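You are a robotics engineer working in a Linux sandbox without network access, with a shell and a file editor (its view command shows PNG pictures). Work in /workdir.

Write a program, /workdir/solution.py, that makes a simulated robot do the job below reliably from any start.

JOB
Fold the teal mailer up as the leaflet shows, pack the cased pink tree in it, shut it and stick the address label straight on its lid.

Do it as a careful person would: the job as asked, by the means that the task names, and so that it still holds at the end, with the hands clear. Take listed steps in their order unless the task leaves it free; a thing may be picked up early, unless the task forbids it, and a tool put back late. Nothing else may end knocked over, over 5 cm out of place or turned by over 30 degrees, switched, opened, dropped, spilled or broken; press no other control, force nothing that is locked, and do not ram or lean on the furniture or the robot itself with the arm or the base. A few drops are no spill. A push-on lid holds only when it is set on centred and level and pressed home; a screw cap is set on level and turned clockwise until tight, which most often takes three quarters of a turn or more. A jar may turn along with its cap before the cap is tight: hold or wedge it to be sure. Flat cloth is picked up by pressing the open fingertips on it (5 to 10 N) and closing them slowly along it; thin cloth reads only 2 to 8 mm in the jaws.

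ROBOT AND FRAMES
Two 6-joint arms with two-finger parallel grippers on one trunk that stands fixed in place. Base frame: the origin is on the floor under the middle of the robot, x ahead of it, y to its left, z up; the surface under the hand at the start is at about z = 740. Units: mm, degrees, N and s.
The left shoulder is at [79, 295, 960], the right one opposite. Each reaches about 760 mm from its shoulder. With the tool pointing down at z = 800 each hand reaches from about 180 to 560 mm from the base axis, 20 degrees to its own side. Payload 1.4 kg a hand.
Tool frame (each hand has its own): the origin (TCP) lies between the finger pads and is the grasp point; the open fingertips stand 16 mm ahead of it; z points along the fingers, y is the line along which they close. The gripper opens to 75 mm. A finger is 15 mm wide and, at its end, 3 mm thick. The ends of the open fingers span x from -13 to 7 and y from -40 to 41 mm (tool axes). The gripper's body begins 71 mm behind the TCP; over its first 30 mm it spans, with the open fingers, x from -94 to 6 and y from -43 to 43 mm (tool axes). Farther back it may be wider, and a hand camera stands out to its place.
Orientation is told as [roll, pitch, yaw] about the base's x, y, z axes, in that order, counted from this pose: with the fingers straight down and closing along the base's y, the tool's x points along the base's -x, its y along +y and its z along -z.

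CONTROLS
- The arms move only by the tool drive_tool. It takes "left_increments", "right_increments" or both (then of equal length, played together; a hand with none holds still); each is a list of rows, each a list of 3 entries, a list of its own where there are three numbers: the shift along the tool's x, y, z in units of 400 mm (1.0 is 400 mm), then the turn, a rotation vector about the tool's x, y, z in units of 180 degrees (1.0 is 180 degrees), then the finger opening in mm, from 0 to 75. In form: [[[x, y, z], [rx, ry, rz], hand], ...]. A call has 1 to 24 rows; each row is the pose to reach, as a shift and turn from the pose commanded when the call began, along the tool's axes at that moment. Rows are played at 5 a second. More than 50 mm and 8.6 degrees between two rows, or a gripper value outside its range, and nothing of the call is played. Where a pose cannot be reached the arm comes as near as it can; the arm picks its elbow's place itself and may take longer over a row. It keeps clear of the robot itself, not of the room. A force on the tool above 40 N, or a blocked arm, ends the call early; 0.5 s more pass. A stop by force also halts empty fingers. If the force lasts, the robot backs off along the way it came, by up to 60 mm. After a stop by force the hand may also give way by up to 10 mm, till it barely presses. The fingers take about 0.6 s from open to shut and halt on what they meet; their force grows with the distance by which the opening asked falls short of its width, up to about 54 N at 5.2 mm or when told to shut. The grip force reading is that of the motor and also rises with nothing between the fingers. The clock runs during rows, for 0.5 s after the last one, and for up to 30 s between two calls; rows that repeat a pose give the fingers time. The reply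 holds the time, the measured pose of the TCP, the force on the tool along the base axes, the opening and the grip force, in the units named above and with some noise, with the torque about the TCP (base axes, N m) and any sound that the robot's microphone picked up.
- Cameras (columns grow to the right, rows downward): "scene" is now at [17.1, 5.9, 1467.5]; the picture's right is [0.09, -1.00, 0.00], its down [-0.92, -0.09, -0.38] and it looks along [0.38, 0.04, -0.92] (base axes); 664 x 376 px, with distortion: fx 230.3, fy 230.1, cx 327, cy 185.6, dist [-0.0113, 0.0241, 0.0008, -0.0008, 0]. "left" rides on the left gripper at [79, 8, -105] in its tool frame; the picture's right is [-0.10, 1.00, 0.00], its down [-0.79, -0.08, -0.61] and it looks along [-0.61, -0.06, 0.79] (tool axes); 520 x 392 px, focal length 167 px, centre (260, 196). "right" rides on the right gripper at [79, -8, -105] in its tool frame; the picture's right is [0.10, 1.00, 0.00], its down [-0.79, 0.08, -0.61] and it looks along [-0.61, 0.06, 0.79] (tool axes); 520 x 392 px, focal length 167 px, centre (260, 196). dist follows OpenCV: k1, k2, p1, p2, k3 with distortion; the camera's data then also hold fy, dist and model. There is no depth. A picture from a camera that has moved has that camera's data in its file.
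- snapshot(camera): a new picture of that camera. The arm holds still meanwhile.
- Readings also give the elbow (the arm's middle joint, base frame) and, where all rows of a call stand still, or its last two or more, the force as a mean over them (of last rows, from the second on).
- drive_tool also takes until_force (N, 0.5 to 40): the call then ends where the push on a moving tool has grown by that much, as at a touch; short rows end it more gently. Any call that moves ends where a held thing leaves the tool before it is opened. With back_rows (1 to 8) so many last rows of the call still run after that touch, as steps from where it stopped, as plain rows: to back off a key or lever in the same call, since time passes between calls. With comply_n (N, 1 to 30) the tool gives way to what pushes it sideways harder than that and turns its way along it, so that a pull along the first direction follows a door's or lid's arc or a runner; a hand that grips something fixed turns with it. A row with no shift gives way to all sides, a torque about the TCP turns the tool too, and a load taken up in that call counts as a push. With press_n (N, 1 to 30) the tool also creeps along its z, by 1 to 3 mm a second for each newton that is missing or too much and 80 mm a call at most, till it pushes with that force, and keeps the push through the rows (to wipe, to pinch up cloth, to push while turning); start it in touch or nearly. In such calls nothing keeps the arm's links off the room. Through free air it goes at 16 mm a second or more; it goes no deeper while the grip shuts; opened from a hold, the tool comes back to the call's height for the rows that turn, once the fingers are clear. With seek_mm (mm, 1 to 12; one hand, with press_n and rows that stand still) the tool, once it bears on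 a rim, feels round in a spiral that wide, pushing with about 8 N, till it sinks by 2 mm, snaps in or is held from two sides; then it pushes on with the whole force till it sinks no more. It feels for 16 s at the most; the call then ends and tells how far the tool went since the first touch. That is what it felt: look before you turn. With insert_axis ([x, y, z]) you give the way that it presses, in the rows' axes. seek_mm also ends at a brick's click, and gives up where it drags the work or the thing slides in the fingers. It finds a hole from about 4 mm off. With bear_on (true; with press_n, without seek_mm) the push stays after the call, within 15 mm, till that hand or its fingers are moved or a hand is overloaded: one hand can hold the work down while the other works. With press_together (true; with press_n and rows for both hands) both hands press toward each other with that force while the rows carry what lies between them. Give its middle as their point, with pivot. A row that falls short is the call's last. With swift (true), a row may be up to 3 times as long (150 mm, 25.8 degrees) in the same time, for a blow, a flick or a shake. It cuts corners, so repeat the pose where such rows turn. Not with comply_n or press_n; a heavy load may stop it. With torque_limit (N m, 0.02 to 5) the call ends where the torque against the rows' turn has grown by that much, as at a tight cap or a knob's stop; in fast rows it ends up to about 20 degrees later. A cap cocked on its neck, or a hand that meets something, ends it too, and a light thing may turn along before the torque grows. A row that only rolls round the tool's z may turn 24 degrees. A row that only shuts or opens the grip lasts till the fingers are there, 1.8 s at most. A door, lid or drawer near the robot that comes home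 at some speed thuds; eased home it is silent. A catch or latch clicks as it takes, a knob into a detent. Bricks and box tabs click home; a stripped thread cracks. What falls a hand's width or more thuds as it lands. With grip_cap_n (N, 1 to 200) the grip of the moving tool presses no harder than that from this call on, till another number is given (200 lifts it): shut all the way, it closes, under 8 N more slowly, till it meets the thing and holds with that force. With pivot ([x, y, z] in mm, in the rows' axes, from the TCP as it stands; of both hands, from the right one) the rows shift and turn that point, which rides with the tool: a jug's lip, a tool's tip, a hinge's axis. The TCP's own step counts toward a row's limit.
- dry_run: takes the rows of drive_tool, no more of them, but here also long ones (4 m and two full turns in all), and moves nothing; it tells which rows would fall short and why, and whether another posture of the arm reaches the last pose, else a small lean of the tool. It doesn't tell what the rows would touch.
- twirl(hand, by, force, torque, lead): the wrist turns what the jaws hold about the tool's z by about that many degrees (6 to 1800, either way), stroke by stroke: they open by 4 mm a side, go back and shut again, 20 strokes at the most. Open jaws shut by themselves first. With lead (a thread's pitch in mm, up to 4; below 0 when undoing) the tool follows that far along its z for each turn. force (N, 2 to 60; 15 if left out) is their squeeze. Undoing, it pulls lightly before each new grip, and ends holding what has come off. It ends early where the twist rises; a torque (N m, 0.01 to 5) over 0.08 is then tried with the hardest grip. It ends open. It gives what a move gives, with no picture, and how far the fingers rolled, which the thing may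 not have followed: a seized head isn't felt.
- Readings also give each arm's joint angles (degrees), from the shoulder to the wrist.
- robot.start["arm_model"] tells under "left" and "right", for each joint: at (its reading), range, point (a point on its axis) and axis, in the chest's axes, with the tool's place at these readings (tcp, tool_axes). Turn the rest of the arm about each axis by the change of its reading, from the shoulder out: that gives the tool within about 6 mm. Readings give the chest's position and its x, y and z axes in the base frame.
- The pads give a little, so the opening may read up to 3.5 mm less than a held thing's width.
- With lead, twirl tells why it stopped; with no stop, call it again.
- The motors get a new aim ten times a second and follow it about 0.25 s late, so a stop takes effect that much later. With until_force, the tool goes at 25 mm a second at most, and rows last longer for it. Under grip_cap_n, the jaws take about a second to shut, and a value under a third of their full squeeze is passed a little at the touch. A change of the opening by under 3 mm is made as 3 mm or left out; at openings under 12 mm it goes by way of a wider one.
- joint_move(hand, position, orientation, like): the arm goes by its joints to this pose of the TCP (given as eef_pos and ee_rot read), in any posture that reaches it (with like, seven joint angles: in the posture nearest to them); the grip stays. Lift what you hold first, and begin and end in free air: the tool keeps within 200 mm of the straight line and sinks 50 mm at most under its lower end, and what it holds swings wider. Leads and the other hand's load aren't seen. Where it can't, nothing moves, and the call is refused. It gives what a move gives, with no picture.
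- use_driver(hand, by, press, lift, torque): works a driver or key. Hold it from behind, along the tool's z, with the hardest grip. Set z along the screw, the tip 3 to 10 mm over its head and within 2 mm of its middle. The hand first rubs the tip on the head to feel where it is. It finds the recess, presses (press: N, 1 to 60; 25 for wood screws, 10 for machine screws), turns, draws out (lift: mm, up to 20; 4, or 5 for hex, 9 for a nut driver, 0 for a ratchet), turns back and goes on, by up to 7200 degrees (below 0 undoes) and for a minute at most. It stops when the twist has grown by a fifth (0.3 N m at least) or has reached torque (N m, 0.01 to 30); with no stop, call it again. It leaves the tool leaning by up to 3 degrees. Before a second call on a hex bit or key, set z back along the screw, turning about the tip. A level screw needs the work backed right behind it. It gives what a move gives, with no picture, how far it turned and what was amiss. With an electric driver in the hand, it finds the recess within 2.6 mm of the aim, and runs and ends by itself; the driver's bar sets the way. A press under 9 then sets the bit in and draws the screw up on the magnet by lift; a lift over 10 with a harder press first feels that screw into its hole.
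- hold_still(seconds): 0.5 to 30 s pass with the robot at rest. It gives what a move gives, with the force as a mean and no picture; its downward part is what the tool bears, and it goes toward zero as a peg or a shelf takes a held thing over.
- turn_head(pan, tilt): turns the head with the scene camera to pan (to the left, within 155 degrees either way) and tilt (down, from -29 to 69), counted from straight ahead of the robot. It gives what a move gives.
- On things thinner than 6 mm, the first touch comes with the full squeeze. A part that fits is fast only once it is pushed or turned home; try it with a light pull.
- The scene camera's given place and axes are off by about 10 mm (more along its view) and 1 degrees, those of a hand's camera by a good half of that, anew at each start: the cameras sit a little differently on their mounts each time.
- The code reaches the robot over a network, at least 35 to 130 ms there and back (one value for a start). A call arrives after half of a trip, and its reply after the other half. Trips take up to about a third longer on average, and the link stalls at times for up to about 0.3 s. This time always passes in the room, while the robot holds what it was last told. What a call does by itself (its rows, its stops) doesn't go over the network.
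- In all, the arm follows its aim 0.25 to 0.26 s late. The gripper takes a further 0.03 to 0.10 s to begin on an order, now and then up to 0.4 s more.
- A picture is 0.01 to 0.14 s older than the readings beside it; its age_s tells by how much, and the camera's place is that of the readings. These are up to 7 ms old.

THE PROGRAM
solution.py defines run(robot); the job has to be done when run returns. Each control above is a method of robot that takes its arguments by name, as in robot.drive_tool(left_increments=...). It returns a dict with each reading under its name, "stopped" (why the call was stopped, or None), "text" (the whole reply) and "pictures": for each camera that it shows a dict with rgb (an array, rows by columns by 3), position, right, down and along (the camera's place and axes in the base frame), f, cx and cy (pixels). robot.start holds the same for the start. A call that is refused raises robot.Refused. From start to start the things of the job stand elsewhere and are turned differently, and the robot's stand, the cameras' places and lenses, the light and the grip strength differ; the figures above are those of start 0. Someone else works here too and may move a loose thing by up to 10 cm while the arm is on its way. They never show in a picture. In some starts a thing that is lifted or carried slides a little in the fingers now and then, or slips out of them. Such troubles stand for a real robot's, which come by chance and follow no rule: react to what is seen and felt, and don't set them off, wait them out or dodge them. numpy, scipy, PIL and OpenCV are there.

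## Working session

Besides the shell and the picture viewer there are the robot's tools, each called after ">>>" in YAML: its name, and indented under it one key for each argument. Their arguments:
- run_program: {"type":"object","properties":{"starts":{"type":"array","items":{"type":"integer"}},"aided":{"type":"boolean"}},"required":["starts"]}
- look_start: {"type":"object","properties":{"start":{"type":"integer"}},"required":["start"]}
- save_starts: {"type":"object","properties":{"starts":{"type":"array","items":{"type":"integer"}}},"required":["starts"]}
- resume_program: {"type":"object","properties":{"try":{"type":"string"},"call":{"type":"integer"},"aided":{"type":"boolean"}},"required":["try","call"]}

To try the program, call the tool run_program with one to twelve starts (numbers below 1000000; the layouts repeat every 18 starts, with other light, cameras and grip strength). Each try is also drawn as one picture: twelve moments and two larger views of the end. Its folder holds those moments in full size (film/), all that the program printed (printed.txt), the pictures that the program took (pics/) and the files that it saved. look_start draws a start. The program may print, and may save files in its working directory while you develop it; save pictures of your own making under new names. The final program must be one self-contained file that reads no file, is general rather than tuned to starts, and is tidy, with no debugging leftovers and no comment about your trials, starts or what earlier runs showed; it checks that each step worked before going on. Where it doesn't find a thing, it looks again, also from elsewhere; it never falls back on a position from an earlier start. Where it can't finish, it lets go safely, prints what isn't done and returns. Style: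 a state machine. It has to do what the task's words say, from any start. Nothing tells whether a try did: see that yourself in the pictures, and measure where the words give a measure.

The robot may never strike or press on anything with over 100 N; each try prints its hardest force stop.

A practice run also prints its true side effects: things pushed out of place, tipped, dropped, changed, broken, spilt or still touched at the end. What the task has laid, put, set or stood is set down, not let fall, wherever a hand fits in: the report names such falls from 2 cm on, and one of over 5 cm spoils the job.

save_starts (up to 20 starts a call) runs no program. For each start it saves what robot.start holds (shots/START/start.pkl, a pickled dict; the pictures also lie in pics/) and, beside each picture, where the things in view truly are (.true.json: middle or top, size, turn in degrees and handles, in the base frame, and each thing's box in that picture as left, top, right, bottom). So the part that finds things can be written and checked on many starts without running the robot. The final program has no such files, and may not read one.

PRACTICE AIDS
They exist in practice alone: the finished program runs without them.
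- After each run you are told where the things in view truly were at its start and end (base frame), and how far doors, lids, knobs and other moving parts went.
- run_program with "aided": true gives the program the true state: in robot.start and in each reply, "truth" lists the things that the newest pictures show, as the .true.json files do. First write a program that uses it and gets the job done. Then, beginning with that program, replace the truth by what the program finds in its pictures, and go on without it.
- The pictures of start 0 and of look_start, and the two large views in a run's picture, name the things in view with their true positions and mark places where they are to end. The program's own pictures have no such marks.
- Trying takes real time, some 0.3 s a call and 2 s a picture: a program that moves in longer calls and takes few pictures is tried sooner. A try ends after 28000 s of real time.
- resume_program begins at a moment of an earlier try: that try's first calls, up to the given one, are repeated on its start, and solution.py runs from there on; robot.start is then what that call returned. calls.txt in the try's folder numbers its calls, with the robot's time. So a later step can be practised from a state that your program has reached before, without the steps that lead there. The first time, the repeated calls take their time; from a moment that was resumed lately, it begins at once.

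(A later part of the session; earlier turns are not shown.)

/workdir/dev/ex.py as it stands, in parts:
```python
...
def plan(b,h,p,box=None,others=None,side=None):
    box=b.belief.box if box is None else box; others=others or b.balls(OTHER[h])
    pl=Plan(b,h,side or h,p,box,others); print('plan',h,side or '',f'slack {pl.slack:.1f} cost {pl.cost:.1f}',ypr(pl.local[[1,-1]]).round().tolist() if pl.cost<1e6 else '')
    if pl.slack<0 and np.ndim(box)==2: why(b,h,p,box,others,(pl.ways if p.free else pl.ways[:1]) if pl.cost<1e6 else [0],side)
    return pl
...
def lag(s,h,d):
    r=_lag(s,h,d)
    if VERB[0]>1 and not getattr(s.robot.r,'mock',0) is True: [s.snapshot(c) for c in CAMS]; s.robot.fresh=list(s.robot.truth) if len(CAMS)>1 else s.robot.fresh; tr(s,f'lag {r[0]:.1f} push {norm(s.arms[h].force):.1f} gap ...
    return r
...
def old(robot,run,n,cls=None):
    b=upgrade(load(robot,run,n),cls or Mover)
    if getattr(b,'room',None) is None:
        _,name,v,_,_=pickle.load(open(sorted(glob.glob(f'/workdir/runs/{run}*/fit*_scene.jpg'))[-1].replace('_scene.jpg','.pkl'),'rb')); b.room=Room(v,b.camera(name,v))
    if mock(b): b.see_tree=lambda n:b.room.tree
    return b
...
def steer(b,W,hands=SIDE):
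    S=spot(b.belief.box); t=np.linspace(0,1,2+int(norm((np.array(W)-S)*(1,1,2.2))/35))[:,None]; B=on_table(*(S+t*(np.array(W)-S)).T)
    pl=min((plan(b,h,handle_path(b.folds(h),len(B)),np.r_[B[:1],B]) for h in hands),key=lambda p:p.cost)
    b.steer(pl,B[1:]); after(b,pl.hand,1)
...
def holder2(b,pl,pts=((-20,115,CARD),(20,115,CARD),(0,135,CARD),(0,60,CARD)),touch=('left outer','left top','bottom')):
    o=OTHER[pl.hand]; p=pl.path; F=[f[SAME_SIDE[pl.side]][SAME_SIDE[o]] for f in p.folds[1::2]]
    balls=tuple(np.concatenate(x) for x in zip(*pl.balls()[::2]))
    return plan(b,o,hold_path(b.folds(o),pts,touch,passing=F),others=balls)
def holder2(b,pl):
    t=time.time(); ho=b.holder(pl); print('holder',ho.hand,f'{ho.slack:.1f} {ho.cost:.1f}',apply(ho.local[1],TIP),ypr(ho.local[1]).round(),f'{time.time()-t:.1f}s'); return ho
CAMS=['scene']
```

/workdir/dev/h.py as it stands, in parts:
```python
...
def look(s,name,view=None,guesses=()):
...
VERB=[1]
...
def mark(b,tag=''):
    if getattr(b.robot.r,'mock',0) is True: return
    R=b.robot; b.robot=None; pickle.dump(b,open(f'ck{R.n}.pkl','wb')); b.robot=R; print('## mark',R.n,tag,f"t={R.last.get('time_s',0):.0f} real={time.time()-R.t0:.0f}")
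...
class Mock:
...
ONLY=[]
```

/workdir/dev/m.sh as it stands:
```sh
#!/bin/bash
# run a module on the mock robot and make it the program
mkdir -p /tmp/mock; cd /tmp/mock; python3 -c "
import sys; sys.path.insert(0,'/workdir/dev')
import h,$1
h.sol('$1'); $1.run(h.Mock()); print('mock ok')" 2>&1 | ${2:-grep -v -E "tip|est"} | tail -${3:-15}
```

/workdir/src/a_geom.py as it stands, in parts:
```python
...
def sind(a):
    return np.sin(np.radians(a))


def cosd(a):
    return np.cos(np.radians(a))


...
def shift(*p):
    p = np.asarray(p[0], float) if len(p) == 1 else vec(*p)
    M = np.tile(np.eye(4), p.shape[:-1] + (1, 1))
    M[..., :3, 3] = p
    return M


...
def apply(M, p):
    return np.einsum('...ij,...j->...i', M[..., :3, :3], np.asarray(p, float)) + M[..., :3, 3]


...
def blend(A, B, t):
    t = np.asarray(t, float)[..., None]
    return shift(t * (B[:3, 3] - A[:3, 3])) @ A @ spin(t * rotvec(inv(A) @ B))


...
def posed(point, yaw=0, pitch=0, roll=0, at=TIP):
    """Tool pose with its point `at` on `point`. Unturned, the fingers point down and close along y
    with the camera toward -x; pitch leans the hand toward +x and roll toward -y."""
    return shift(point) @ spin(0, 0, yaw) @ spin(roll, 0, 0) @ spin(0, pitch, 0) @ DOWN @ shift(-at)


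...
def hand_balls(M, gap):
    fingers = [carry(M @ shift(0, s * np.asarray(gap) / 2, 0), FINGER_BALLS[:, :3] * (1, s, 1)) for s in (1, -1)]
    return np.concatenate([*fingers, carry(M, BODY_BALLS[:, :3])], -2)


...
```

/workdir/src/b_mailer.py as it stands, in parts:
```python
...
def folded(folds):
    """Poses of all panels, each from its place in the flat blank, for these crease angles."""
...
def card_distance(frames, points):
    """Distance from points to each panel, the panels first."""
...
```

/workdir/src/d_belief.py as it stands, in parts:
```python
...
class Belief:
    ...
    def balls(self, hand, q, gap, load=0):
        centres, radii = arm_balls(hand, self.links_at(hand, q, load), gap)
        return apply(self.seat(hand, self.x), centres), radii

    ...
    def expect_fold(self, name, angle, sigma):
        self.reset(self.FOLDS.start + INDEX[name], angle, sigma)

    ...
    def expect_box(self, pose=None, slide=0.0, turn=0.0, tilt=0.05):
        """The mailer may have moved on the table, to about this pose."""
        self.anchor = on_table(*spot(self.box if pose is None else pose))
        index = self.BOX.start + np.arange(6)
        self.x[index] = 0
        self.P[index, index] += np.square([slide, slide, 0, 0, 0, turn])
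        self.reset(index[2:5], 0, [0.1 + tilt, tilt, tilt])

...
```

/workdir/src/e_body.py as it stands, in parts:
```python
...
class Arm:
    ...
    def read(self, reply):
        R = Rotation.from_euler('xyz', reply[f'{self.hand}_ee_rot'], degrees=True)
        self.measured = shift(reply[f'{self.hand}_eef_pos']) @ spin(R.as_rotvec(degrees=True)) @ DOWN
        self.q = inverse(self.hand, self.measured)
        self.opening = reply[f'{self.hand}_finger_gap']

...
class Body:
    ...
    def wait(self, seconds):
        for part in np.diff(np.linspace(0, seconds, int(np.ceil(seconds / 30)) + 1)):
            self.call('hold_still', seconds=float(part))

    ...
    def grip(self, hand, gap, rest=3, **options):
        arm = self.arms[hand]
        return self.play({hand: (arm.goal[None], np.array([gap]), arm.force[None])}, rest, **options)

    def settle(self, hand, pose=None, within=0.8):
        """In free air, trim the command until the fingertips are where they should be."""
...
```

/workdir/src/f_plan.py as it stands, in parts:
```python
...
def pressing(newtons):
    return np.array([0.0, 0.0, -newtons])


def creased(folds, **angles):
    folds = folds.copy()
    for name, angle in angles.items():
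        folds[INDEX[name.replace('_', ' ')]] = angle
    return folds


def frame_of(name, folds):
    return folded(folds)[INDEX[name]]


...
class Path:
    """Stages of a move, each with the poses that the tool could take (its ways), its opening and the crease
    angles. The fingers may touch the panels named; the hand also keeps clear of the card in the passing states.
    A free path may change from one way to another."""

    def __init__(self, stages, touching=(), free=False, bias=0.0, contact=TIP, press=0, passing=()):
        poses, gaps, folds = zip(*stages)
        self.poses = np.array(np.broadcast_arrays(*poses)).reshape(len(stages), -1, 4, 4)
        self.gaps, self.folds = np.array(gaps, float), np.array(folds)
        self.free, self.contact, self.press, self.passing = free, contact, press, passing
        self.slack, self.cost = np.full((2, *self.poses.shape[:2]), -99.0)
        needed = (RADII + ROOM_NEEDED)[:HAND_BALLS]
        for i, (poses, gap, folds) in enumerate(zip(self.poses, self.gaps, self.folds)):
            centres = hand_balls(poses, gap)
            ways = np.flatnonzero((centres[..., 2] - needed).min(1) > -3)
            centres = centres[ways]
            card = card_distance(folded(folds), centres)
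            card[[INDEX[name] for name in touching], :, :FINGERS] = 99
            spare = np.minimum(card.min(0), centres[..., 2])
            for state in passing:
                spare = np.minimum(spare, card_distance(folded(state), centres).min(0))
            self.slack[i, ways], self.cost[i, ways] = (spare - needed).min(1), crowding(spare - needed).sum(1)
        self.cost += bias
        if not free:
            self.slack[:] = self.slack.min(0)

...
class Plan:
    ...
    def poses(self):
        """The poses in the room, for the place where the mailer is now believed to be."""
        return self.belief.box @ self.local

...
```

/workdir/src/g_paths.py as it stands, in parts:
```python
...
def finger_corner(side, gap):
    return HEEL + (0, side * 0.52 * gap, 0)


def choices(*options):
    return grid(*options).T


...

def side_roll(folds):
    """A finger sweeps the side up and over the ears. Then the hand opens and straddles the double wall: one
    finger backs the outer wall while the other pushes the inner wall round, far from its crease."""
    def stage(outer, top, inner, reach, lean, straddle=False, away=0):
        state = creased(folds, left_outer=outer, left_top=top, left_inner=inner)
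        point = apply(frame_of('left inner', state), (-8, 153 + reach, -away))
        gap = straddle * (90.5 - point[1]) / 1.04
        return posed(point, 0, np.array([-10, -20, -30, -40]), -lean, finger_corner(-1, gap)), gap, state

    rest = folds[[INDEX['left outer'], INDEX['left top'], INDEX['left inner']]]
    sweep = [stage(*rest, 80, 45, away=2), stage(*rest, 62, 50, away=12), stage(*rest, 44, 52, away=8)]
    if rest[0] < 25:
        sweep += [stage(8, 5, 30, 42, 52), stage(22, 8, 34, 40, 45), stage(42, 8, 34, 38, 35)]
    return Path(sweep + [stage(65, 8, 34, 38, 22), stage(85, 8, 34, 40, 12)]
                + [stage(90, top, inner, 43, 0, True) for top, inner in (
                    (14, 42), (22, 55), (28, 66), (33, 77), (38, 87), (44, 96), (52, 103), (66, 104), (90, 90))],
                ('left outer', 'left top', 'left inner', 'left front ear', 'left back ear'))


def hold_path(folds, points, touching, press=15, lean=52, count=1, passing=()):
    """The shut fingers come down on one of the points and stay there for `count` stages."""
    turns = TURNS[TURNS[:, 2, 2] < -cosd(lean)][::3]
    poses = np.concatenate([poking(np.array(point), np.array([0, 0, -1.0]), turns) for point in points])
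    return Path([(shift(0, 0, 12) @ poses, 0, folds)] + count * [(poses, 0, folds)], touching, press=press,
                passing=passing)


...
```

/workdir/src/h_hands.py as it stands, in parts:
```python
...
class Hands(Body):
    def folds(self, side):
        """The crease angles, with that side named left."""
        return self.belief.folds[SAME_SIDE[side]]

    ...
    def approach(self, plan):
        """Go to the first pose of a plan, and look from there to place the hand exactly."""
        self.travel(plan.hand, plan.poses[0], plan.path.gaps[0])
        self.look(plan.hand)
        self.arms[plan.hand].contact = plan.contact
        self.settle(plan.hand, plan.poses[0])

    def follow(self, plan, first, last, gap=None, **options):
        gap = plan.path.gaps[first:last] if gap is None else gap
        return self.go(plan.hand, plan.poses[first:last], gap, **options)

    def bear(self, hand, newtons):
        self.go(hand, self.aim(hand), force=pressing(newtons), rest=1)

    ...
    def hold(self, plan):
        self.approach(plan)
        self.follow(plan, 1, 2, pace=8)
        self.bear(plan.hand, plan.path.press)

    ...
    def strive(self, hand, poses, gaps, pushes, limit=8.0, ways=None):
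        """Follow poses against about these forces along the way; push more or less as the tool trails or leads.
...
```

```bash
cd /workdir; cat runs/053_start8/calls.txt | sed -n '484,492p' | cut -c1-120; cat dev/x7.py; python3 - <<'E'
import re
s=open('src/g_paths.py').read()
a=s.index('def side_roll'); b=s.index('def hold_path')
s=s[:a]+'''def side_roll(folds):
    """A finger sweeps the side up and over the ears. Then the hand opens and straddles it: one finger backs the
    outer wall while the other works on the inner wall. The narrow top bends only under a push on the ridge,
    so that finger draws back to the ridge and turns across it, before it takes the inner wall down."""
    along, pitch = choices((-8, -25), (-10, -20, -30, -40))

    def stage(outer, top, inner, reach, lean, straddle=False, away=0, across=0):
        state = creased(folds, left_outer=outer, left_top=top, left_inner=inner)
        point = apply(frame_of('left inner', state), vec(along, 153 + reach, -away))
        gap = straddle * (90.5 - point[0, 1]) / (1.04 * cosd(lean) * cosd(45 * across))
        return posed(point, 45 * across, (1 - across) * pitch, -lean, finger_corner(-1, gap)), gap, state

    rest = folds[[INDEX['left outer'], INDEX['left top'], INDEX['left inner']]]
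    sweep = [stage(*rest, 80, 45, away=2), stage(*rest, 62, 50, away=12), stage(*rest, 44, 52, away=8),
             stage(8, 5, 30, 42, 52), stage(22, 8, 34, 40, 45), stage(42, 8, 34, 38, 35),
             stage(65, 8, 34, 38, 22), stage(85, 8, 34, 40, 12)]
    ridge = [stage(90, top, inner, reach, lean, True, 0, across) for top, inner, reach, lean, across in (
        (12, 44, 40, 15, 0), (14, 60, 36, 22, 0.2), (14, 76, 30, 28, 0.5), (14, 76, 17, 33, 0.8), (14, 76, 6, 35, 1),
        (90, 0, 6, 35, 1))]
    down = [stage(90, top, inner, reach, lean, True, away, across) for top, inner, reach, lean, away, across in (
        (60, 40, 18, 30, 4, 0.6), (60, 48, 36, 15, 3, 0.2), (70, 55, 40, 5, 0, 0), (76, 66, 40, 0, 0, 0),
        (82, 76, 40, 0, 0, 0), (88, 84, 38, 0, 0, 0), (90, 90, 36, 0, 0, 0))]
    return Path(sweep + ridge + down, ('left outer', 'left top', 'left inner', 'left front ear', 'left back ear'))


'''+s[b:]
open('src/g_paths.py','w').write(s)
E
cat > dev/x9.py <<'E'
from ex import *
def run(robot):
    b=old(robot,'052',485); VERB[0]=0; B=b.belief; CAMS[:]=['scene','right']; ONLY[:]='front back Lfear Lbear Louter Ltop Linner'.split(); h='left'; D=np.array([0,0,-1.])
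    pl=plan(b,h,side_roll(b.folds(h))); print(pl.path.gaps); ho=holder2(b,pl); b.hold(ho); gaps=pl.path.gaps
    b.approach(pl); b.follow(pl,1,3,pace=10)
    N=np.array([frame_of('left inner',f)[:3,2] for f in pl.path.folds])@B.box[:3,:3].T; inw=-B.box[:3,1]
    b.grip(h,0,rest=0,grip_cap_n=25)
    b.strive(h,pl.poses[3:8],0,2,6,N[3:8]); VERB[0]=2
    for i,f in zip(range(8,13),(2,2,2.5,3.5,6)):
        b.follow(pl,i,i+1,force=f*D+2*inw,pace=8,turn=4,rest=1); b.lag(h,D)
    mark(b,'ridge')
    for f in (10,14,18,22):
        t=(f-6)/16; g=gaps[12]+12
        M=blend(pl.poses[12],pl.poses[13],t)@shift(0,.52*(g-gaps[12]),0)
        b.go(h,M,g,f*(D+.33*inw),rest=3); b.lag(h,D)
    b.wait(10); b.lag(h,D); mark(b,'pressed')
    b.go(h,pl.poses[13],gaps[13],3*D+2*inw,rest=1); b.lag(h,D)
    for i in range(14,len(gaps)):
        b.follow(pl,i,i+1,force=1.5*D,pace=8,turn=4,rest=1); b.lag(h,D)
    b.grip(h,0,rest=8); b.lag(h,D)
    mark(b,'end')
E
dev/m.sh x9 "grep -v est" 12
```

```text
484 807.9 s drive_tool
485 807.9 s snapshot
486 818.4 s drive_tool
487 818.5 s snapshot
488 819.7 s drive_tool
489 820.7 s drive_tool
490 821.7 s drive_tool
491 822.6 s drive_tool
492 823.6 s drive_tool
from ex import *
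def run(robot):
    b=old(robot,'047',212); VERB[0]=0; B=b.belief; h='left'
    print(spot(b.room.tree),spot(b.room.feeder),spot(b.room.leaflet),b.room.edge)
    for P in b.lay_bys()[::5]:
        print('try',spot(P))
        if b.case_plan(P): break
    b.move_case(P); b.park('left'); snap(b); print(b.robot.truth.get('cased pink tree')); mark(b,'parked')
    VERB[0]=2
    for last in (138,125,110,95,80):
        p=back_roll(b.folds(h),last)
        if Plan(b,h,h,p,B.box,NOBODY).slack>=0: break
    print('last',last)
    pl,ho=holder(b,h,p)
    b.hold(ho); b.roll(pl,lever=58); b.let_go(ho.hand)
    after(b,'left right',4,back=(rest_angle(last),8),lid=(3,5),left_wing=(5,8)); mark(b,'back')
plan left  slack 3.3 cost 0.4 [[-0.0, -40.0, -50.0], [-0.0, -40.0, 0.0]]
[-0.  -0.  -0.  -0.  -0.  -0.  -0.   0.  36.  40.1 40.  29.7 16.5 25.2 33.5 44.2 40.8 33.3 24.3 15.2 10.1]
holder right 4.4 0.4 [   2.9 -130.5    7.3] [ 60. -40.  10.] 7.5s
  MOCK limit left 25.5 plate 2.7 [ 11.3  20.9 149.5  -0.3  75.7  55.8]
mock ok
```

>>> resume_program:
  try: "052_start8"
  call: 485
  aided: true

```text
start 8: the program ran to its end; ended at 891 s after 80 calls; force stops 0; side effects: post box right side is still touched; post box left side is still touched; post box left roll is still touched; post box left inner is still touched; picture: runs/056_start8/film.png
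truly, at the start (base frame, mm): teal mailer middle [401.0, 14.0, 741.0], turned -96.0 degrees; cased pink tree middle [578.0, 191.0, 760.0], turned 142.0 degrees; teal mailer inside top [405.0, 14.0, 743.0], turned -96.0 degrees; address label middle [566.0, -280.0, 815.0], turned -73.0 degrees; orange carnelian tree middle [371.0, 485.0, 772.0], turned -90.0 degrees; yellow citrine tree middle [406.0, 425.0, 772.0], turned -90.0 degrees; purple amethyst tree middle [451.0, 485.0, 772.0], turned -90.0 degrees; blue sodalite tree middle [486.0, 425.0, 772.0], turned -90.0 degrees; stepped side middle [483.0, 551.0, 850.0], turned -90.0 degrees; stepped side middle [483.0, 599.0, 850.0], turned -90.0 degrees; slotted block middle [484.0, 575.0, 750.0], turned -90.0 degrees; green aventurine tree middle [536.0, 485.0, 772.0], turned -90.0 degrees; new roller middle [531.0, -750.0, 766.0], turned -90.0 degrees; roller cradle middle [531.0, -745.0, 752.0], turned -90.0 degrees; red garnet tree middle [571.0, 425.0, 772.0], turned -90.0 degrees; teal mailer left inner wall middle [421.0, 195.0, 741.0], turned to 0.0 degrees (shut 90.0, open 0.0)
truly, at the end (base frame, mm): teal mailer middle [380.0, 67.0, 741.0], turned -89.0 degrees; cased pink tree middle [641.0, 347.0, 760.0], turned 179.0 degrees; teal mailer inside top [384.0, 67.0, 743.0], turned -89.0 degrees; address label middle [566.0, -280.0, 815.0], turned -73.0 degrees; teal mailer left wall top middle [380.0, 121.0, 790.0], turned to 71.8 degrees (shut 90.0, open 0.0); teal mailer right wall top middle [382.0, -83.0, 741.0], turned to 0.4 degrees (shut 90.0, open 0.0); teal mailer right outer wall middle [382.0, -50.0, 741.0], turned to -0.0 degrees (shut 90.0, open 0.0); teal mailer right inner wall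 middle [383.0, -113.0, 751.0], turned to 18.2 degrees (shut 90.0, open 0.0); teal mailer left outer wall middle [379.0, 140.0, 766.0], turned to 121.9 degrees (shut 90.0, open 0.0); teal mailer left inner wall middle [380.0, 97.0, 770.0], turned to 28.4 degrees (shut 90.0, open 0.0); teal mailer left back ear middle [451.0, 129.0, 769.0], turned to 154.2 degrees (shut 90.0, open 0.0); teal mailer right front ear middle [321.0, -23.0, 779.0], turned to 81.2 degrees (shut 90.0, open 0.0); teal mailer left front ear middle [308.0, 127.0, 768.0], turned to 156.2 degrees (shut 90.0, open 0.0); teal mailer right back ear middle [443.0, -24.0, 779.0], turned to 75.5 degrees (shut 90.0, open 0.0); teal mailer back wall middle [461.0, 68.0, 761.0], turned to 43.2 degrees (shut 90.0, open 0.0); teal mailer front wall middle [301.0, 66.0, 762.0], turned to 44.3 degrees (shut 90.0, open 0.0)
truly, parts that move: teal mailer left inner wall turns from 90 (shut) to 0 (open) degrees: 0 at the start, 0 to 50.4 on the way, 28.4 at the end; teal mailer left lid wing turns from 90 (shut) to 0 (open) degrees: 0.5 at the start, 0.5 to 0.5 on the way, 0.5 at the end; teal mailer left wall top turns from 90 (shut) to 0 (open) degrees: 1 at the start, 1 to 73.8 on the way, 71.8 at the end; teal mailer right wall top turns from 90 (shut) to 0 (open) degrees: 0.4 at the start, 0.4 to 0.4 on the way, 0.4 at the end; teal mailer right outer wall turns from 90 (shut) to 0 (open) degrees: 0 at the start, 0 to 12.5 on the way, -0 at the end; teal mailer right inner wall turns from 90 (shut) to 0 (open) degrees: 18.2 at the start, 18.2 to 18.2 on the way, 18.2 at the end; teal mailer right front ear turns from 90 (shut) to 0 (open) degrees: 81.5 at the start, 81.2 to 81.5 on the way, 81.2 at the end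; teal mailer right back ear turns from 90 (shut) to 0 (open) degrees: 75.7 at the start, 75.5 to 75.7 on the way, 75.5 at the end
.2 40.8 33.3 24.3 15.2 10.1]
holder right 4.4 0.4 [   2.9 -130.5    7.3] [ 60. -40.  10.] 9.4s
511 lag 1.8 push 2.8 gap 36.4 tip [-4.3 64.  90.1] | front 73 back 72 Lfear 92 Lbear 92 Louter 91 Ltop 12 Linner 47 0
514 lag 9.2 push 2.8 gap 39.2 tip [-4.  61.2 81.4] | front 73 back 72 Lfear 102 Lbear 102 Louter 94 Ltop 13 Linner 49 0
517 lag 22.9 push 3.2 gap 39.0 tip [ 0.9 57.8 82.1] | front 70 back 72 Lfear 132 Lbear 129 Louter 101 Ltop 13 Linner 40 0
520 lag 9.8 push 4.0 gap 29.4 tip [-1.2 74.9 69.2] | front 68 back 72 Lfear 111 Lbear 108 Louter 97 Ltop 10 Linner 43 0
523 lag 4.2 push 6.3 gap 17.0 tip [-3.4 83.3 66.4] | front 68 back 72 Lfear 107 Lbear 106 Louter 96 Ltop 8 Linner 38 0
## mark 523 ridge t=856 real=75
526 lag 3.5 push 10.5 gap 29.6 tip [-8.8 86.4 59.9] | front 68 back 72 Lfear 110 Lbear 109 Louter 98 Ltop 10 Linner 38 0
529 lag 4.9 push 14.7 gap 29.6 tip [-9.1 84.2 59. ] | front 66 back 72 Lfear 118 Lbear 116 Louter 100 Ltop 11 Linner 38 0
532 lag 5.1 push 19.0 gap 29.8 tip [-10.1  79.7  56.8] | front 65 back 63 Lfear 132 Lbear 128 Louter 104 Ltop 13 Linner 39 0
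535 lag 3.5 push 23.2 gap 30.0 tip [-11.7  73.7  52.8] | front 63 back 60 Lfear 146 Lbear 142 Louter 109 Ltop 17 Linner 40 0
538 lag 1.1 push 23.2 gap 30.0 tip [-14.2  74.8  50.5] | front 56 back 55 Lfear 150 Lbear 146 Louter 113 Ltop 8 Linner 27 0
## mark 538 pressed t=873 real=103
541 lag 2.5 push 3.6 gap 24.4 tip [-9.6 79.  55.4] | front 56 back 54 Lfear 133 Lbear 131 Louter 108 Ltop 7 Linner 26 0
544 lag 0.1 push 1.5 gap 33.6 tip [-6.7 84.1 57.5] | front 56 back 54 Lfear 130 Lbear 127 Louter 107 Ltop 7 Linner 26 0
547 lag 5.3 push 1.5 gap 45.2 tip [-1.4 77.4 58. ] | front 52 back 51 Lfear 157 Lbear 156 Louter 118 Ltop 13 Linner 30 0
550 lag 10.9 push 1.5 gap 42.2 tip [ 7.6 60.2 52.6] | front 48 back 47 Lfear 147 Lbear 146 Louter 118 Ltop 45 Linner 40 0
553 lag 13.7 push 1.5 gap 32.4 tip [11.1 54.1 47.7] | front 48 back 47 Lfear 149 Lbear 148 Louter 118 Ltop 51 Linner 46 0
556 lag 19.7 push 1.5 gap 24.6 tip [11.7 55.  47.1] | front 48 back 47 Lfear 156 Lbear 156 Louter 120 Ltop 56 Linner 50 0
559 lag 21.7 push 1.5 gap 20.4 tip [13.  55.6 47.5] | front 46 back 46 Lfear 159 Lbear 159 Louter 121 Ltop 63 Linner 47 0
562 lag 26.9 push 1.5 gap 9.8 tip [17.7 56.6 54. ] | front 45 back 44 Lfear 156 Lbear 156 Louter 122 Ltop 74 Linner 28 0
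565 lag 26.9 push 1.5 gap 8.8 tip [17.6 56.4 53.9] | front 44 back 43 Lfear 156 Lbear 154 Louter 122 Ltop 72 Linner 28 0
## mark 565 end t=891 real=139
```

```bash
cd /workdir; for r in 047 048 050 051 052; do echo == $r; grep -E "front [0-9]+|mark" runs/${r}_start8/printed.txt | sed -E 's/^([0-9]+).*(front [0-9?]+(\/[0-9]+)?)( back [0-9?]+(\/[0-9]+)?)?.*/\1 \2\4/' | awk '{k=$3 $5; if(k!=p||$1=="##") printf "%s; ", $0; p=k}'; echo; done 2>&1 | cut -c1-1500; grep -l "dwell\|wait" runs/0[2-4]*/printed.txt
```

```text
== 047
## mark 175 front lifted t=284 real=64; ## mark 192 front up t=326 real=115; ## mark 212 back lifted t=365 real=150; 
== 048
214 front 80/77 back 12/12; 
== 050
## mark 230 parked t=395 real=36; 232 front 80/77 back 12/12; 249 front 80/77 back 21/12; 251 front 80/77 back 28/12; 253 front 80/77 back 35/12; 255 front 80/77 back 43/12; 257 front 80/77 back 53/12; 259 front 80/77 back 64/12; 261 front 80/77 back ?/12; ## mark 277 back t=467 real=168; 
== 051
## mark 332 back t=560 real=135; ## mark 353 steered t=590 real=177; 356 front 76/77 back 74/79; 380 front 76/76 back 76/79; 382 front 76/76 back 72/79; ## mark 389 back t=644 real=253; 391 front 76/77 back 72/78; 400 front 76/77 back ?/78; 409 front 80/77 back ?/78; 415 front 79/77 back 72/78; 417 front 74/77 back 72/78; 419 front 72/77 back 72/78; ## mark 426 front t=698 real=331; 
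== 052
## mark 485 ears t=808 real=151; ## mark 497 under t=831 real=183; 500 front 73/73 back 72/72; 521 front 73/73 back 71/72; ## mark 527 end t=847 real=224; 
runs/020_start6/printed.txt
runs/028_start8/printed.txt
```

```bash
cd /workdir; grep -n -B3 -A6 -E "dwell|wait" runs/028_start8/printed.txt | cut -c1-170 | head -50; grep -E "truly, parts" -r runs/04[78]*/ 2>/dev/null | head -2; sed -n 1,40p runs/047_start8/printed.txt | cut -c1-200
```

```text
5-65  | Linner 28/18 Ltop 4/0 | box [401.0, 11.0, 741.0] -6 tilt 0 est [399.7   9.8  -6.2]
6-66  l tip [ -8.5 124.9  26.4] err [-0.5 -1.3  2.6] F [-0.5  0.4  3.9] gap 2.2 28.5
7-67 top | Linner 132/18 Ltop 8/0 | box [402.0, 13.0, 742.0] -7 tilt 0 est [399.7   9.8  -6.2]
8:70 dwell 0 real 20 | Linner 72/18 | box [403.0, 13.0, 742.0] -6 tilt 0 est [399.7   9.8  -6.2]
9-72  l tip [ -7.6 125.4  25.5] err [ 0.4 -0.8  1.7] F [ 0.7 -1.1  3.1] gap 2.2 30.1
10-73 top | Linner 134/18 Ltop 6/0 | box [404.0, 14.0, 742.0] -6 tilt 0 est [399.7   9.8  -6.2]
11:77 dwell 30 real 49 | Linner 80/18 | box [403.0, 12.0, 742.0] -6 tilt 0 est [399.7   9.8  -6.2]
12-79  l tip [ -8.7 126.3  24.9] err [-0.7  0.1  1.1] F [-0.4  2.2  4.1] gap 2.2 28.0
13-80 top | Linner 135/18 Ltop 5/0 | box [404.0, 14.0, 742.0] -6 tilt 0 est [399.7   9.8  -6.2]
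14:85 dwell 60 real 91 | Linner 80/18 | box [404.0, 13.0, 742.0] -7 tilt 0 est [399.7   9.8  -6.2]
15-87  l tip [ -7.5 126.7  24.9] err [0.5 0.5 1.1] F [-0.7  1.3  1.7] gap 2.2 28.1
16-88 top | Linner 136/18 Ltop 5/0 | box [406.0, 14.0, 742.0] -6 tilt 0 est [399.7   9.8  -6.2]
17:95 dwell 120 real 155 | Linner 81/18 | box [405.0, 13.0, 742.0] -6 tilt 0 est [399.7   9.8  -6.2]
18-100 later | Linner 81/18 | box [405.0, 14.0, 742.0] -6 tilt 0 est [399.7   9.8  -6.2]
19-## mark 101  t=432 real=371
plan left  slack -0.5 cost 1.7 [[-90.0, -5.0, 3.0], [-90.0, -5.0, -47.0]]
  way 5 18:J4=84
  STOP 151 stopped in row 3 (left hand): the held thing left the tool; the commanded pose is now the measured one
held True
155  | front ?/22 Linner ?/22 Rinner 17/16 | box [406.0, -64.0, 742.0] 24 tilt 0 est [403.8 -71.7  23.9]
plan left  slack 2.3 cost 0.6 [[-90.0, -17.0, 3.0], [-90.0, -17.0, -47.0]]
  STOP 171 stopped in row 3 (left hand): the held thing left the tool; the commanded pose is now the measured one
held True
175  | front ?/40 Linner ?/21 Rinner 17/15 | box [404.0, -65.0, 742.0] 24 tilt 0 est [401.8 -72.7  24.1]
## mark 175 front lifted t=284 real=64
plan left  slack 19.8 cost 0.1 [[-90.0, -35.0, 15.0], [-90.0, -35.0, 4.0]]
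192  | front ?/82 Linner ?/21 Rinner 18/15 | box [408.0, -71.0, 742.0] 24 tilt 0 est [406.6 -78.8  24.1]
## mark 192 front up t=326 real=115
plan left  slack 2.1 cost 1.1 [[-86.0, -1.0, -2.0], [-86.0, -1.0, 47.0]]
held True
212  | front ?/77 back ?/12 Linner ?/22 Rinner 18/16 | box [407.0, -72.0, 742.0] 23 tilt 0 est [405.1 -78.2  23.4]
## mark 212 back lifted t=365 real=150
plan left  slack -2.0 cost 1000000.0 
  way 0 0:J3=-201 1:J3=-173 2:J3=-173 3:J3=-140 4:J3=-103 5:J3=-63 6:J3=-22 7:J4=88 8:body-tuck-8 9:body-tuck-8 10:body-tuck-8 11:body-tuck-8 12:body-tuck-8 13:body-tuck-8 14:body-tuck-8 15:body-tuck-
Traceback (most recent call last):
  File "/workdir/dev/x4.py", line 16, in run
    pl,ho=holder(b,h,back_roll(b.folds(h)))
          ~~~~~~^^^^^^^^^^^^^^^^^^^^^^^^^^^
  File "/workdir/dev/ex.py", line 43, in holder
    balls=tuple(np.concatenate(x) for x in zip(*pl.balls()[::2]))
                                                ~~~~~~~~^^
  File "/workdir/src/f_plan.py", line 115, in balls
    return [self.belief.balls(self.hand, q, gap) for q, gap in zip(self.q, self.path.gaps)]
                                                                   ^^^^^^
AttributeError: 'Plan' object has no attribute 'q'
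```

```bash
cd /workdir; cp src/g_paths.py w/g_paths_ridge.py; python3 - <<'E'
s=open('src/g_paths.py').read()
a=s.index('    ridge = [stage'); b=s.index('def hold_path')
s=s[:a]+'''    down = [stage(90, top, inner, 43, 0, True) for top, inner in (
        (14, 42), (18, 58), (22, 72), (26, 86), (34, 96), (44, 102), (56, 104), (70, 102), (90, 90))]
    return Path(sweep + down, ('left outer', 'left top', 'left inner', 'left front ear', 'left back ear'))


def ear_hold(folds):
    """Each open finger comes down on an ear. As they close they draw the front and back walls upright."""
    yaw, pitch = choices((90, -90), (-20, -10, 0, 10, 20))
    upright = creased(folds, front=90, back=90)
    ears = [apply(frame_of(f'left {wall} ear', folds), (x, 122, CARD / 2)) for wall, x in (('front', -108), ('back', 108))]
    y, z = np.mean(ears, 0)[1:]
    return Path([(posed((0, y, height), yaw, pitch), gap, state)
                 for height, gap, state in ((z + 15, 75, folds), (z, 75, folds), (51, 44, upright))],
                ('left front ear', 'left back ear'), bias=abs(pitch) / 10, press=16)


'''+s[b:]
open('src/g_paths.py','w').write(s)
E
cat > dev/x9.py <<'E'
from ex import *
def run(robot):
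    b=old(robot,'052',485); VERB[0]=0; B=b.belief; CAMS[:]=['scene','right']; ONLY[:]='front back Lfear Lbear Rfear Rbear Louter Ltop Linner'.split(); h='left'; o='right'; D=np.array([0,0,-1.])
    pl=plan(b,h,side_roll(b.folds(h))); gaps=pl.path.gaps
    ho=plan(b,o,ear_hold(b.folds(o)),others=tuple(np.concatenate(x) for x in zip(*pl.balls()[::2])))
    b.approach(ho); b.follow(ho,1,2,pace=8); VERB[0]=2; b.bear(o,8); b.lag(o,D); b.follow(ho,2,3,force=pressing(10),pace=2,rest=2); b.lag(o,D); b.bear(o,16); b.lag(o,D); VERB[0]=0
    B.expect_fold('front',90,2); B.expect_fold('back',90,2); B.expect_box(None,2,1); mark(b,'held')
    b.approach(pl); b.follow(pl,1,3,pace=10); VERB[0]=2
    N=np.array([frame_of('left inner',f)[:3,2] for f in pl.path.folds])@B.box[:3,:3].T
    b.grip(h,0,rest=0,grip_cap_n=25)
    b.strive(h,pl.poses[3:8],0,2,6,N[3:8])
    for i in range(8,len(gaps)):
        b.follow(pl,i,i+1,force=1.5*(D if N[i,2]<0 and i>9 else N[i]),pace=8,turn=4,rest=2); b.lag(h,D)
    mark(b,'end')
    b.grip(h,0,rest=8); b.lag(h,D)
    mark(b,'end')
E
dev/m.sh x9 "grep -v est" 12
```

```text
plan left  slack 0.6 cost 0.4 [[0.0, -30.0, -50.0], [-0.0, -30.0, 0.0]]
plan right  slack -15.9 cost 80.8 [[90.0, -20.0, 0.0], [90.0, -20.0, 0.0]]
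  way 5 2:link-tuck-16
mock ok
```

```bash
cd /workdir; sed -i 's/choices((90, -90), (-20, -10, 0, 10, 20))/choices((90, -90), (-24, -16, 0, 16, 24))/; s/upright = creased(folds, front=90, back=90)/upright = creased(folds, front=90, back=88)/' src/g_paths.py; dev/m.sh x9 "grep -v est" 12
```

```text
plan left  slack 0.6 cost 0.4 [[0.0, -30.0, -50.0], [-0.0, -30.0, 0.0]]
plan right  slack -8.0 cost 18.0 [[90.0, -24.0, 0.0], [90.0, -24.0, 0.0]]
  way 5 2:link-tuck-8
mock ok
```

>>> resume_program:
  try: "052_start8"
  call: 485
  aided: true

```text
start 8: the program ran to its end; ended at 861 s after 69 calls; force stops 0; side effects: post box right side is still touched; post box left inner is still touched; picture: runs/057_start8/film.png
truly, at the start (base frame, mm): teal mailer middle [401.0, 14.0, 741.0], turned -96.0 degrees; cased pink tree middle [578.0, 191.0, 760.0], turned 142.0 degrees; teal mailer inside top [405.0, 14.0, 743.0], turned -96.0 degrees; address label middle [566.0, -280.0, 815.0], turned -73.0 degrees; orange carnelian tree middle [371.0, 485.0, 772.0], turned -90.0 degrees; yellow citrine tree middle [406.0, 425.0, 772.0], turned -90.0 degrees; purple amethyst tree middle [451.0, 485.0, 772.0], turned -90.0 degrees; blue sodalite tree middle [486.0, 425.0, 772.0], turned -90.0 degrees; stepped side middle [483.0, 551.0, 850.0], turned -90.0 degrees; stepped side middle [483.0, 599.0, 850.0], turned -90.0 degrees; slotted block middle [484.0, 575.0, 750.0], turned -90.0 degrees; green aventurine tree middle [536.0, 485.0, 772.0], turned -90.0 degrees; new roller middle [531.0, -750.0, 766.0], turned -90.0 degrees; roller cradle middle [531.0, -745.0, 752.0], turned -90.0 degrees; red garnet tree middle [571.0, 425.0, 772.0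], turned -90.0 degrees; teal mailer left inner wall middle [421.0, 195.0, 741.0], turned to 0.0 degrees (shut 90.0, open 0.0)
truly, at the end (base frame, mm): teal mailer middle [410.0, 47.0, 759.0], turned -107.0 degrees; cased pink tree middle [641.0, 347.0, 760.0], turned 179.0 degrees; teal mailer inside top [414.0, 45.0, 761.0], turned -107.0 degrees; teal mailer right wall top middle [366.0, -94.0, 741.0], turned to 0.1 degrees (shut 90.0, open 0.0); teal mailer right outer wall middle [376.0, -64.0, 741.0], turned to 11.7 degrees (shut 90.0, open 0.0); teal mailer right inner wall middle [357.0, -123.0, 750.0], turned to 18.2 degrees (shut 90.0, open 0.0); teal mailer right front ear middle [338.0, -36.0, 773.0], turned to 65.1 degrees (shut 90.0, open 0.0); teal mailer left front ear middle [393.0, 133.0, 810.0], turned to 88.4 degrees (shut 90.0, open 0.0); teal mailer right back ear middle [423.0, -61.0, 773.0], turned to 68.8 degrees (shut 90.0, open 0.0); teal mailer left outer wall middle [435.0, 125.0, 806.0], turned to 86.8 degrees (shut 90.0, open 0.0); teal mailer front wall middle [344.0, 61.0, 786.0], turned to 73.5 degrees (shut 90.0, open 0.0); teal mailer left wall top middle [433.0, 121.0, 838.0], turned to 2.1 degrees (shut 90.0, open 0.0); teal mailer left inner wall middle [428.0, 105.0, 865.0], turned to 23.9 degrees (shut 90.0, open 0.0); teal mailer left back ear middle [474.0, 108.0, 810.0], turned to 88.4 degrees (shut 90.0, open 0.0); teal mailer right lid wing middle [466.0, -95.0, 848.0], turned to 0.0 degrees (shut 90.0, open 0.0); teal mailer back wall middle [474.0, 21.0, 787.0], turned to 71.9 degrees (shut 90.0, open 0.0)
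truly, parts that move: teal mailer left inner wall turns from 90 (shut) to 0 (open) degrees: 0 at the start, 0 to 38.1 on the way, 23.9 at the end; teal mailer left lid wing turns from 90 (shut) to 0 (open) degrees: 0.5 at the start, 0.5 to 0.5 on the way, 0.5 at the end; teal mailer left wall top turns from 90 (shut) to 0 (open) degrees: 1 at the start, 1 to 8.6 on the way, 2.1 at the end; teal mailer right front ear turns from 90 (shut) to 0 (open) degrees: 81.5 at the start, 59.9 to 81.5 on the way, 65.1 at the end; teal mailer right back ear turns from 90 (shut) to 0 (open) degrees: 75.7 at the start, 56.3 to 75.7 on the way, 68.8 at the end; teal mailer right outer wall turns from 90 (shut) to 0 (open) degrees: 0 at the start, 0 to 41.5 on the way, 11.7 at the end; teal mailer right wall top turns from 90 (shut) to 0 (open) degrees: 0.4 at the start, 0.1 to 0.4 on the way, 0.1 at the end; teal mailer right lid wing turns from 90 (shut) to 0 (open) degrees: 0 at the start, 0 to 0 on the way, 0 at the end
ck 73 Lfear 83 Lbear 77 Rfear 80 Rbear 75 Ltop 1 Linner 21 0
497 lag -2.7 push 10.0 gap 43.2 tip [  -1.4 -106.1   48.2] | front 92 back 86 Lfear 83 Lbear 77 Rfear 60 Rbear 57 Ltop 1 Linner 21 1
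500 lag -2.9 push 16.0 gap 43.2 tip [  -1.1 -106.1   48.1] | front 92 back 87 Lfear 83 Lbear 77 Rfear 60 Rbear 57 Ltop 1 Linner 21 1
## mark 500 held t=821 real=15
512 lag -4.5 push 2.0 gap 0.0 tip [-20.5 183.4  43.9] | front 92 back 87 Lfear 83 Lbear 77 Rfear 60 Rbear 56 Louter 7 Ltop 6 Linner 33 2
515 lag 2.2 push 1.1 gap 0.0 tip [-18.5 171.   63.6] | front 90 back 84 Lfear 83 Lbear 77 Rfear 60 Rbear 60 Louter 14 Ltop 7 Linner 34 5
518 lag -1.2 push 1.6 gap 0.0 tip [-16.7 141.9  89.7] | front 83 back 78 Lfear 83 Lbear 77 Rfear 62 Rbear 61 Louter 9 Ltop 8 Linner 37 19
521 lag 11.0 push 1.3 gap 0.0 tip [ -8.  114.9 108.2] | front 76 back 74 Lfear 83 Lbear 77 Rfear 64 Rbear 63 Louter 12 Ltop 9 Linner 38 31
524 lag -7.8 push 3.8 gap 0.0 tip [-23.2  62.2  99.6] | front 72 back 73 Lfear 82 Lbear 77 Rfear 66 Rbear 67 Louter 44 Ltop 2 Linner 23 40
527 lag 0.3 push 1.5 gap 37.0 tip [-18.4  76.3  94.3] | front 71 back 72 Lfear 82 Lbear 81 Rfear 67 Rbear 69 Louter 68 Ltop 1 Linner 23 42
530 lag 6.1 push 1.5 gap 43.2 tip [-12.8  83.9  86.5] | front 72 back 72 Lfear 84 Lbear 84 Rfear 64 Rbear 69 Louter 76 Ltop 1 Linner 23 38
533 lag 2.5 push 1.5 gap 45.6 tip [-12.4  94.9  69.4] | front 72 back 72 Lfear 88 Lbear 88 Rfear 64 Rbear 69 Louter 86 Ltop 1 Linner 23 31
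536 lag 8.0 push 1.5 gap 45.2 tip [-11.2  97.7  61.4] | front 73 back 72 Lfear 89 Lbear 89 Rfear 65 Rbear 69 Louter 88 Ltop 1 Linner 23 28
539 lag 4.4 push 1.5 gap 37.2 tip [-11.7 101.7  45.6] | front 74 back 72 Lfear 89 Lbear 89 Rfear 65 Rbear 69 Louter 89 Ltop 1 Linner 23 21
542 lag 1.5 push 1.5 gap 30.0 tip [-14.7 101.9  33.7] | front 74 back 72 Lfear 90 Lbear 90 Rfear 65 Rbear 69 Louter 90 Ltop 1 Linner 23 17
545 lag 0.7 push 1.5 gap 23.6 tip [-14.9 101.   26.7] | front 74 back 72 Lfear 92 Lbear 92 Rfear 65 Rbear 69 Louter 91 Ltop 2 Linner 23 15
548 lag -1.7 push 1.5 gap 15.2 tip [-16.9  97.8  20.4] | front 74 back 72 Lfear 93 Lbear 93 Rfear 65 Rbear 69 Louter 91 Ltop 2 Linner 23 13
551 lag -3.0 push 1.5 gap 10.0 tip [-19.1  99.8  16.1] | front 74 back 72 Lfear 89 Lbear 89 Rfear 65 Rbear 69 Louter 89 Ltop 1 Linner 23 12
## mark 551 end t=858 real=78
554 lag -3.7 push 1.5 gap 0.0 tip [-20.3  97.7  15.5] | front 74 back 72 Lfear 88 Lbear 88 Rfear 65 Rbear 69 Louter 87 Ltop 2 Linner 24 12
## mark 554 end t=861 real=82
```

```bash
cd /workdir; python3 - <<'E'
s=open('src/g_paths.py').read()
a=s.index('def side_roll'); b=s.index('def hold_path')
s=s[:a]+'''SIDE_PANELS = ('left outer', 'left top', 'left inner', 'left front ear', 'left back ear')


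def top_roll(folds):
    """The side's narrow top bends only if it is clamped. One finger slides under the inner wall as far as the
    top's crease; the hand bends that crease over, and then raises the side."""
    along, pitch = choices((-50, -42, -34, -26), (-3, -8, -14))

    def slide(y, z, gap):
        return posed(vec(along, y, z), 0, pitch, -58, finger_corner(1, gap)), gap, folds

    def clamp(outer, top, gap=3, back_off=0):
        state = creased(folds, left_outer=outer, left_top=top, left_inner=0)
        hold = posed(vec(along, 146.6 + back_off, CARD / 2), 0, pitch, -90, HEEL)
        return frame_of('left top', state) @ hold, gap, state

    return Path([slide(228, 16, 34), slide(212, 5, 34), slide(185, 4, 30), slide(162, 3.5, 16), slide(147, 3.5, 9)]
                + [clamp(*angles) for angles in ((3, 29), (3, 50), (2, 72), (1, 94), (0, 116), (3, 92), (15, 76),
                                                 (30, 70), (45, 68), (60, 68), (34, 68))]
                + [clamp(34, 68, 24, 70)], SIDE_PANELS)


def side_close(folds):
    """The open hand straddles the side, and its outer finger brings the outer wall upright. The hand leans out
    to get its inner finger over the inner wall, which that finger takes round and down to the slots."""
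    along, pitch = choices((-8, -25), (-10, -20, -30, -40))

    def stage(outer, lean=0, gap=75, height=-12, bend=None):
        state = creased(folds, left_outer=outer, **({'left_top': 90, 'left_inner': bend} if bend else {}))
        point = vec(along, 89.5 + 58 * cosd(outer), 1.3 + 58 * sind(outer) + height)
        return posed(point, 0, pitch, -lean, finger_corner(1, gap)), gap, state

    rest = folds[INDEX['left outer']]
    clear = shift(0, 8, 0)
    return Path([(clear @ stage(rest, height=height)[0], 75, folds) for height in (75, -12)]
                + [stage(outer) for outer in np.linspace(rest, 90, 4)] + [stage(90, 22), stage(90, 42), stage(90, 42, 48)]
                + [stage(90, *rest) for rest in ((20, 46, -12, 1), (0, 46, -14, 20), (0, 39, -27, 42), (0, 29, -36, 60),
                                                 (0, 18, -40, 76), (0, 9, -40, 90))], SIDE_PANELS)


'''+s[b:]
open('src/g_paths.py','w').write(s)
E
cat > dev/x9.py <<'E'
from ex import *
def run(robot):
    b=old(robot,'052',485); VERB[0]=0; B=b.belief; CAMS[:]=['scene','right']; ONLY[:]='front back Lfear Lbear Louter Ltop Linner'.split(); h='left'; o='right'; D=np.array([0,0,-1.])
    pl=plan(b,h,top_roll(b.folds(h))); gaps=pl.path.gaps; print(apply(pl.local[5],HEEL))
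    ho=holder2(b,pl); b.hold(ho)
    b.approach(pl); b.follow(pl,1,4,pace=8,rest=1); b.look(h); VERB[0]=2; b.lag(h,D); b.follow(pl,4,5,pace=5,rest=1); b.settle(h); b.lag(h,D)
    b.grip(h,9,rest=0,grip_cap_n=200); b.follow(pl,5,6,rest=1); b.grip(h,0,rest=4); b.lag(h,D); mark(b,'clamped')
    for i in range(6,len(gaps)-1):
        b.follow(pl,i,i+1,gap=0,force=2*D if i<10 else 0*D,pace=10,turn=4,rest=1)
        if i==9: b.wait(10)
        b.lag(h,D)
    b.grip(h,24,rest=2); b.follow(pl,-1,None); b.lag(h,D)
    for n,a in dict(left_outer=32,left_top=65,left_inner=12).items(): B.expect_fold(n.replace('_',' '),a,7)
    B.expect_box(None,2,1); b.look(h); print(B.folds); mark(b,'creased')
    pl=plan(b,h,side_close(b.folds(h)))
E
dev/m.sh x9 "grep -v est" 12
```

```text
Traceback (most recent call last):
  File "<string>", line 4, in <module>
    h.sol('x9'); x9.run(h.Mock()); print('mock ok')
                 ~~~~~~^^^^^^^^^^
  File "/workdir/dev/x9.py", line 4, in run
    pl=plan(b,h,top_roll(b.folds(h))); gaps=pl.path.gaps; print(apply(pl.local[5],HEEL))
                                                                      ^^^^^^^^
AttributeError: 'Plan' object has no attribute 'local'
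plan left  slack -99.0 cost 1000000.0 
  way 0 0:link-room-24 1:link-room-32 2:link-room-27 3:link-room-18 4:link-room-8 5:link-room-13 9:body-Lfear-10
```

```bash
cd /workdir; cat > /tmp/a.py <<'E'
import sys; sys.path.insert(0,'/workdir/dev')
from ex import *
b=old(Mock(),'052',485); B=b.belief
F=b.folds('left'); print(F)
for w in (72,82):
  F=creased(F,front=w,back=w)
  for top in (104,108,112,116):
    out=[]
    for along in (-55,-45,-30,0,30):
      for pitch in (-3,-10,-20,-30):
        st_=creased(F,left_outer=0,left_top=top,left_inner=0)
        M=frame_of('left top',st_)@posed(vec(along,146.6,CARD/2),0,pitch,-90,HEEL)
        c=hand_balls(M,3); d=card_distance(folded(st_),c); d[[INDEX[n] for n in SIDE_PANELS[:3]]]=99
        out.append((d.min(0)-RADII[:HAND_BALLS]).min())
    print(w,top,np.array(out).reshape(5,4).round().tolist())
E
python3 /tmp/a.py
```

```text
[ 0.5 72.2 74.  -1.8  0.3 88.7 91.4  0.3  3.4 18.6  1.  80.  81.  -0.6 -0.1 19.9  0.2]
72 104 [[8.0, 10.0, 9.0, 8.0], [9.0, 8.0, 9.0, 4.0], [11.0, 9.0, 7.0, 6.0], [-11.0, 4.0, 10.0, 3.0], [-15.0, -16.0, -3.0, 10.0]]
72 108 [[3.0, 5.0, 5.0, 5.0], [4.0, 3.0, 5.0, 1.0], [7.0, 4.0, 1.0, 0.0], [-12.0, 3.0, 6.0, -2.0], [-15.0, -17.0, -4.0, 5.0]]
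72 112 [[-1.0, 1.0, 1.0, 1.0], [-1.0, -1.0, 0.0, -3.0], [3.0, -0.0, -3.0, -4.0], [-13.0, 1.0, 2.0, -7.0], [-15.0, -17.0, -6.0, 3.0]]
72 116 [[-4.0, -2.0, -4.0, -3.0], [-4.0, -4.0, -3.0, -7.0], [-1.0, -3.0, -6.0, -8.0], [-15.0, -1.0, -2.0, -10.0], [-15.0, -17.0, -8.0, 2.0]]
82 104 [[11.0, 9.0, 8.0, 8.0], [11.0, 11.0, 6.0, 6.0], [4.0, 11.0, 9.0, 2.0], [-13.0, -12.0, 8.0, 5.0], [-30.0, -15.0, -14.0, -0.0]]
82 108 [[6.0, 6.0, 4.0, 7.0], [6.0, 6.0, 3.0, 2.0], [3.0, 6.0, 4.0, -2.0], [-12.0, -13.0, 8.0, 0.0], [-30.0, -14.0, -14.0, -1.0]]
82 112 [[2.0, 2.0, 1.0, 6.0], [2.0, 2.0, -1.0, -3.0], [2.0, 2.0, 0.0, -6.0], [-12.0, -14.0, 4.0, -4.0], [-30.0, -15.0, -15.0, -1.0]]
82 116 [[-1.0, -2.0, -3.0, 1.0], [-2.0, -1.0, -6.0, -2.0], [1.0, -1.0, -3.0, -10.0], [-12.0, -14.0, 0.0, -8.0], [-31.0, -15.0, -15.0, -2.0]]
```

```bash
cd /workdir; python3 - <<'E'
s=open('src/f_plan.py').read()
s=s.replace("contact=TIP, press=0, passing=()):","contact=TIP, press=0, passing=(), snug=0):")
s=s.replace("            card = card_distance(folded(folds), centres)\n","            card = card_distance(folded(folds), centres) + snug\n")
s=s.replace("A free path may change from one way to another.","A snug path may come that much nearer to the card. A free path may change from one way to another.")
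open('src/f_plan.py','w').write(s)
s=open('src/g_paths.py').read()
s=s.replace("choices((-50, -42, -34, -26), (-3, -8, -14))","choices((-45, -30, -15, 0), (-3, -10, -20))").replace("(0, 116)","(0, 113)").replace("[clamp(34, 68, 24, 70)], SIDE_PANELS)","[clamp(34, 68, 24, 70)], SIDE_PANELS, snug=6)")
open('src/g_paths.py','w').write(s)
s=open('dev/x9.py').read()
s=s.replace("    pl=plan(b,h,top_roll","    steer(b,(380,10,0)); mark(b,'steered')\n    pl=plan(b,h,top_roll")
open('dev/x9.py','w').write(s)
E
dev/m.sh x9 "grep -v est" 12
```

```text
plan left  slack 31.3 cost 0.0 [[-90.0, -10.0, 18.0], [-90.0, -10.0, 18.0]]
plan right  slack 31.3 cost 0.0 [[90.0, -10.0, -18.0], [90.0, -10.0, -18.0]]
503  | None
plan left  slack 0.6 cost 0.6 [[0.0, -20.0, -58.0], [-0.0, -20.0, 12.0]]
[  0.  146.4   4.6]
holder right 4.5 0.5 [   4.7 -132.1    7.3] [ 45. -40.  30.] 6.2s
[ 0.5 72.2 74.  -1.8  0.3 88.7 91.4 32.  65.  12.   1.  80.  81.  -0.6 -0.1 19.9  0.2]
plan left  slack -2.1 cost 30.6 [[-0.0, -10.0, 0.0], [-0.0, -10.0, 0.0]]
  way 4 1:body-Linner-2
mock ok
```

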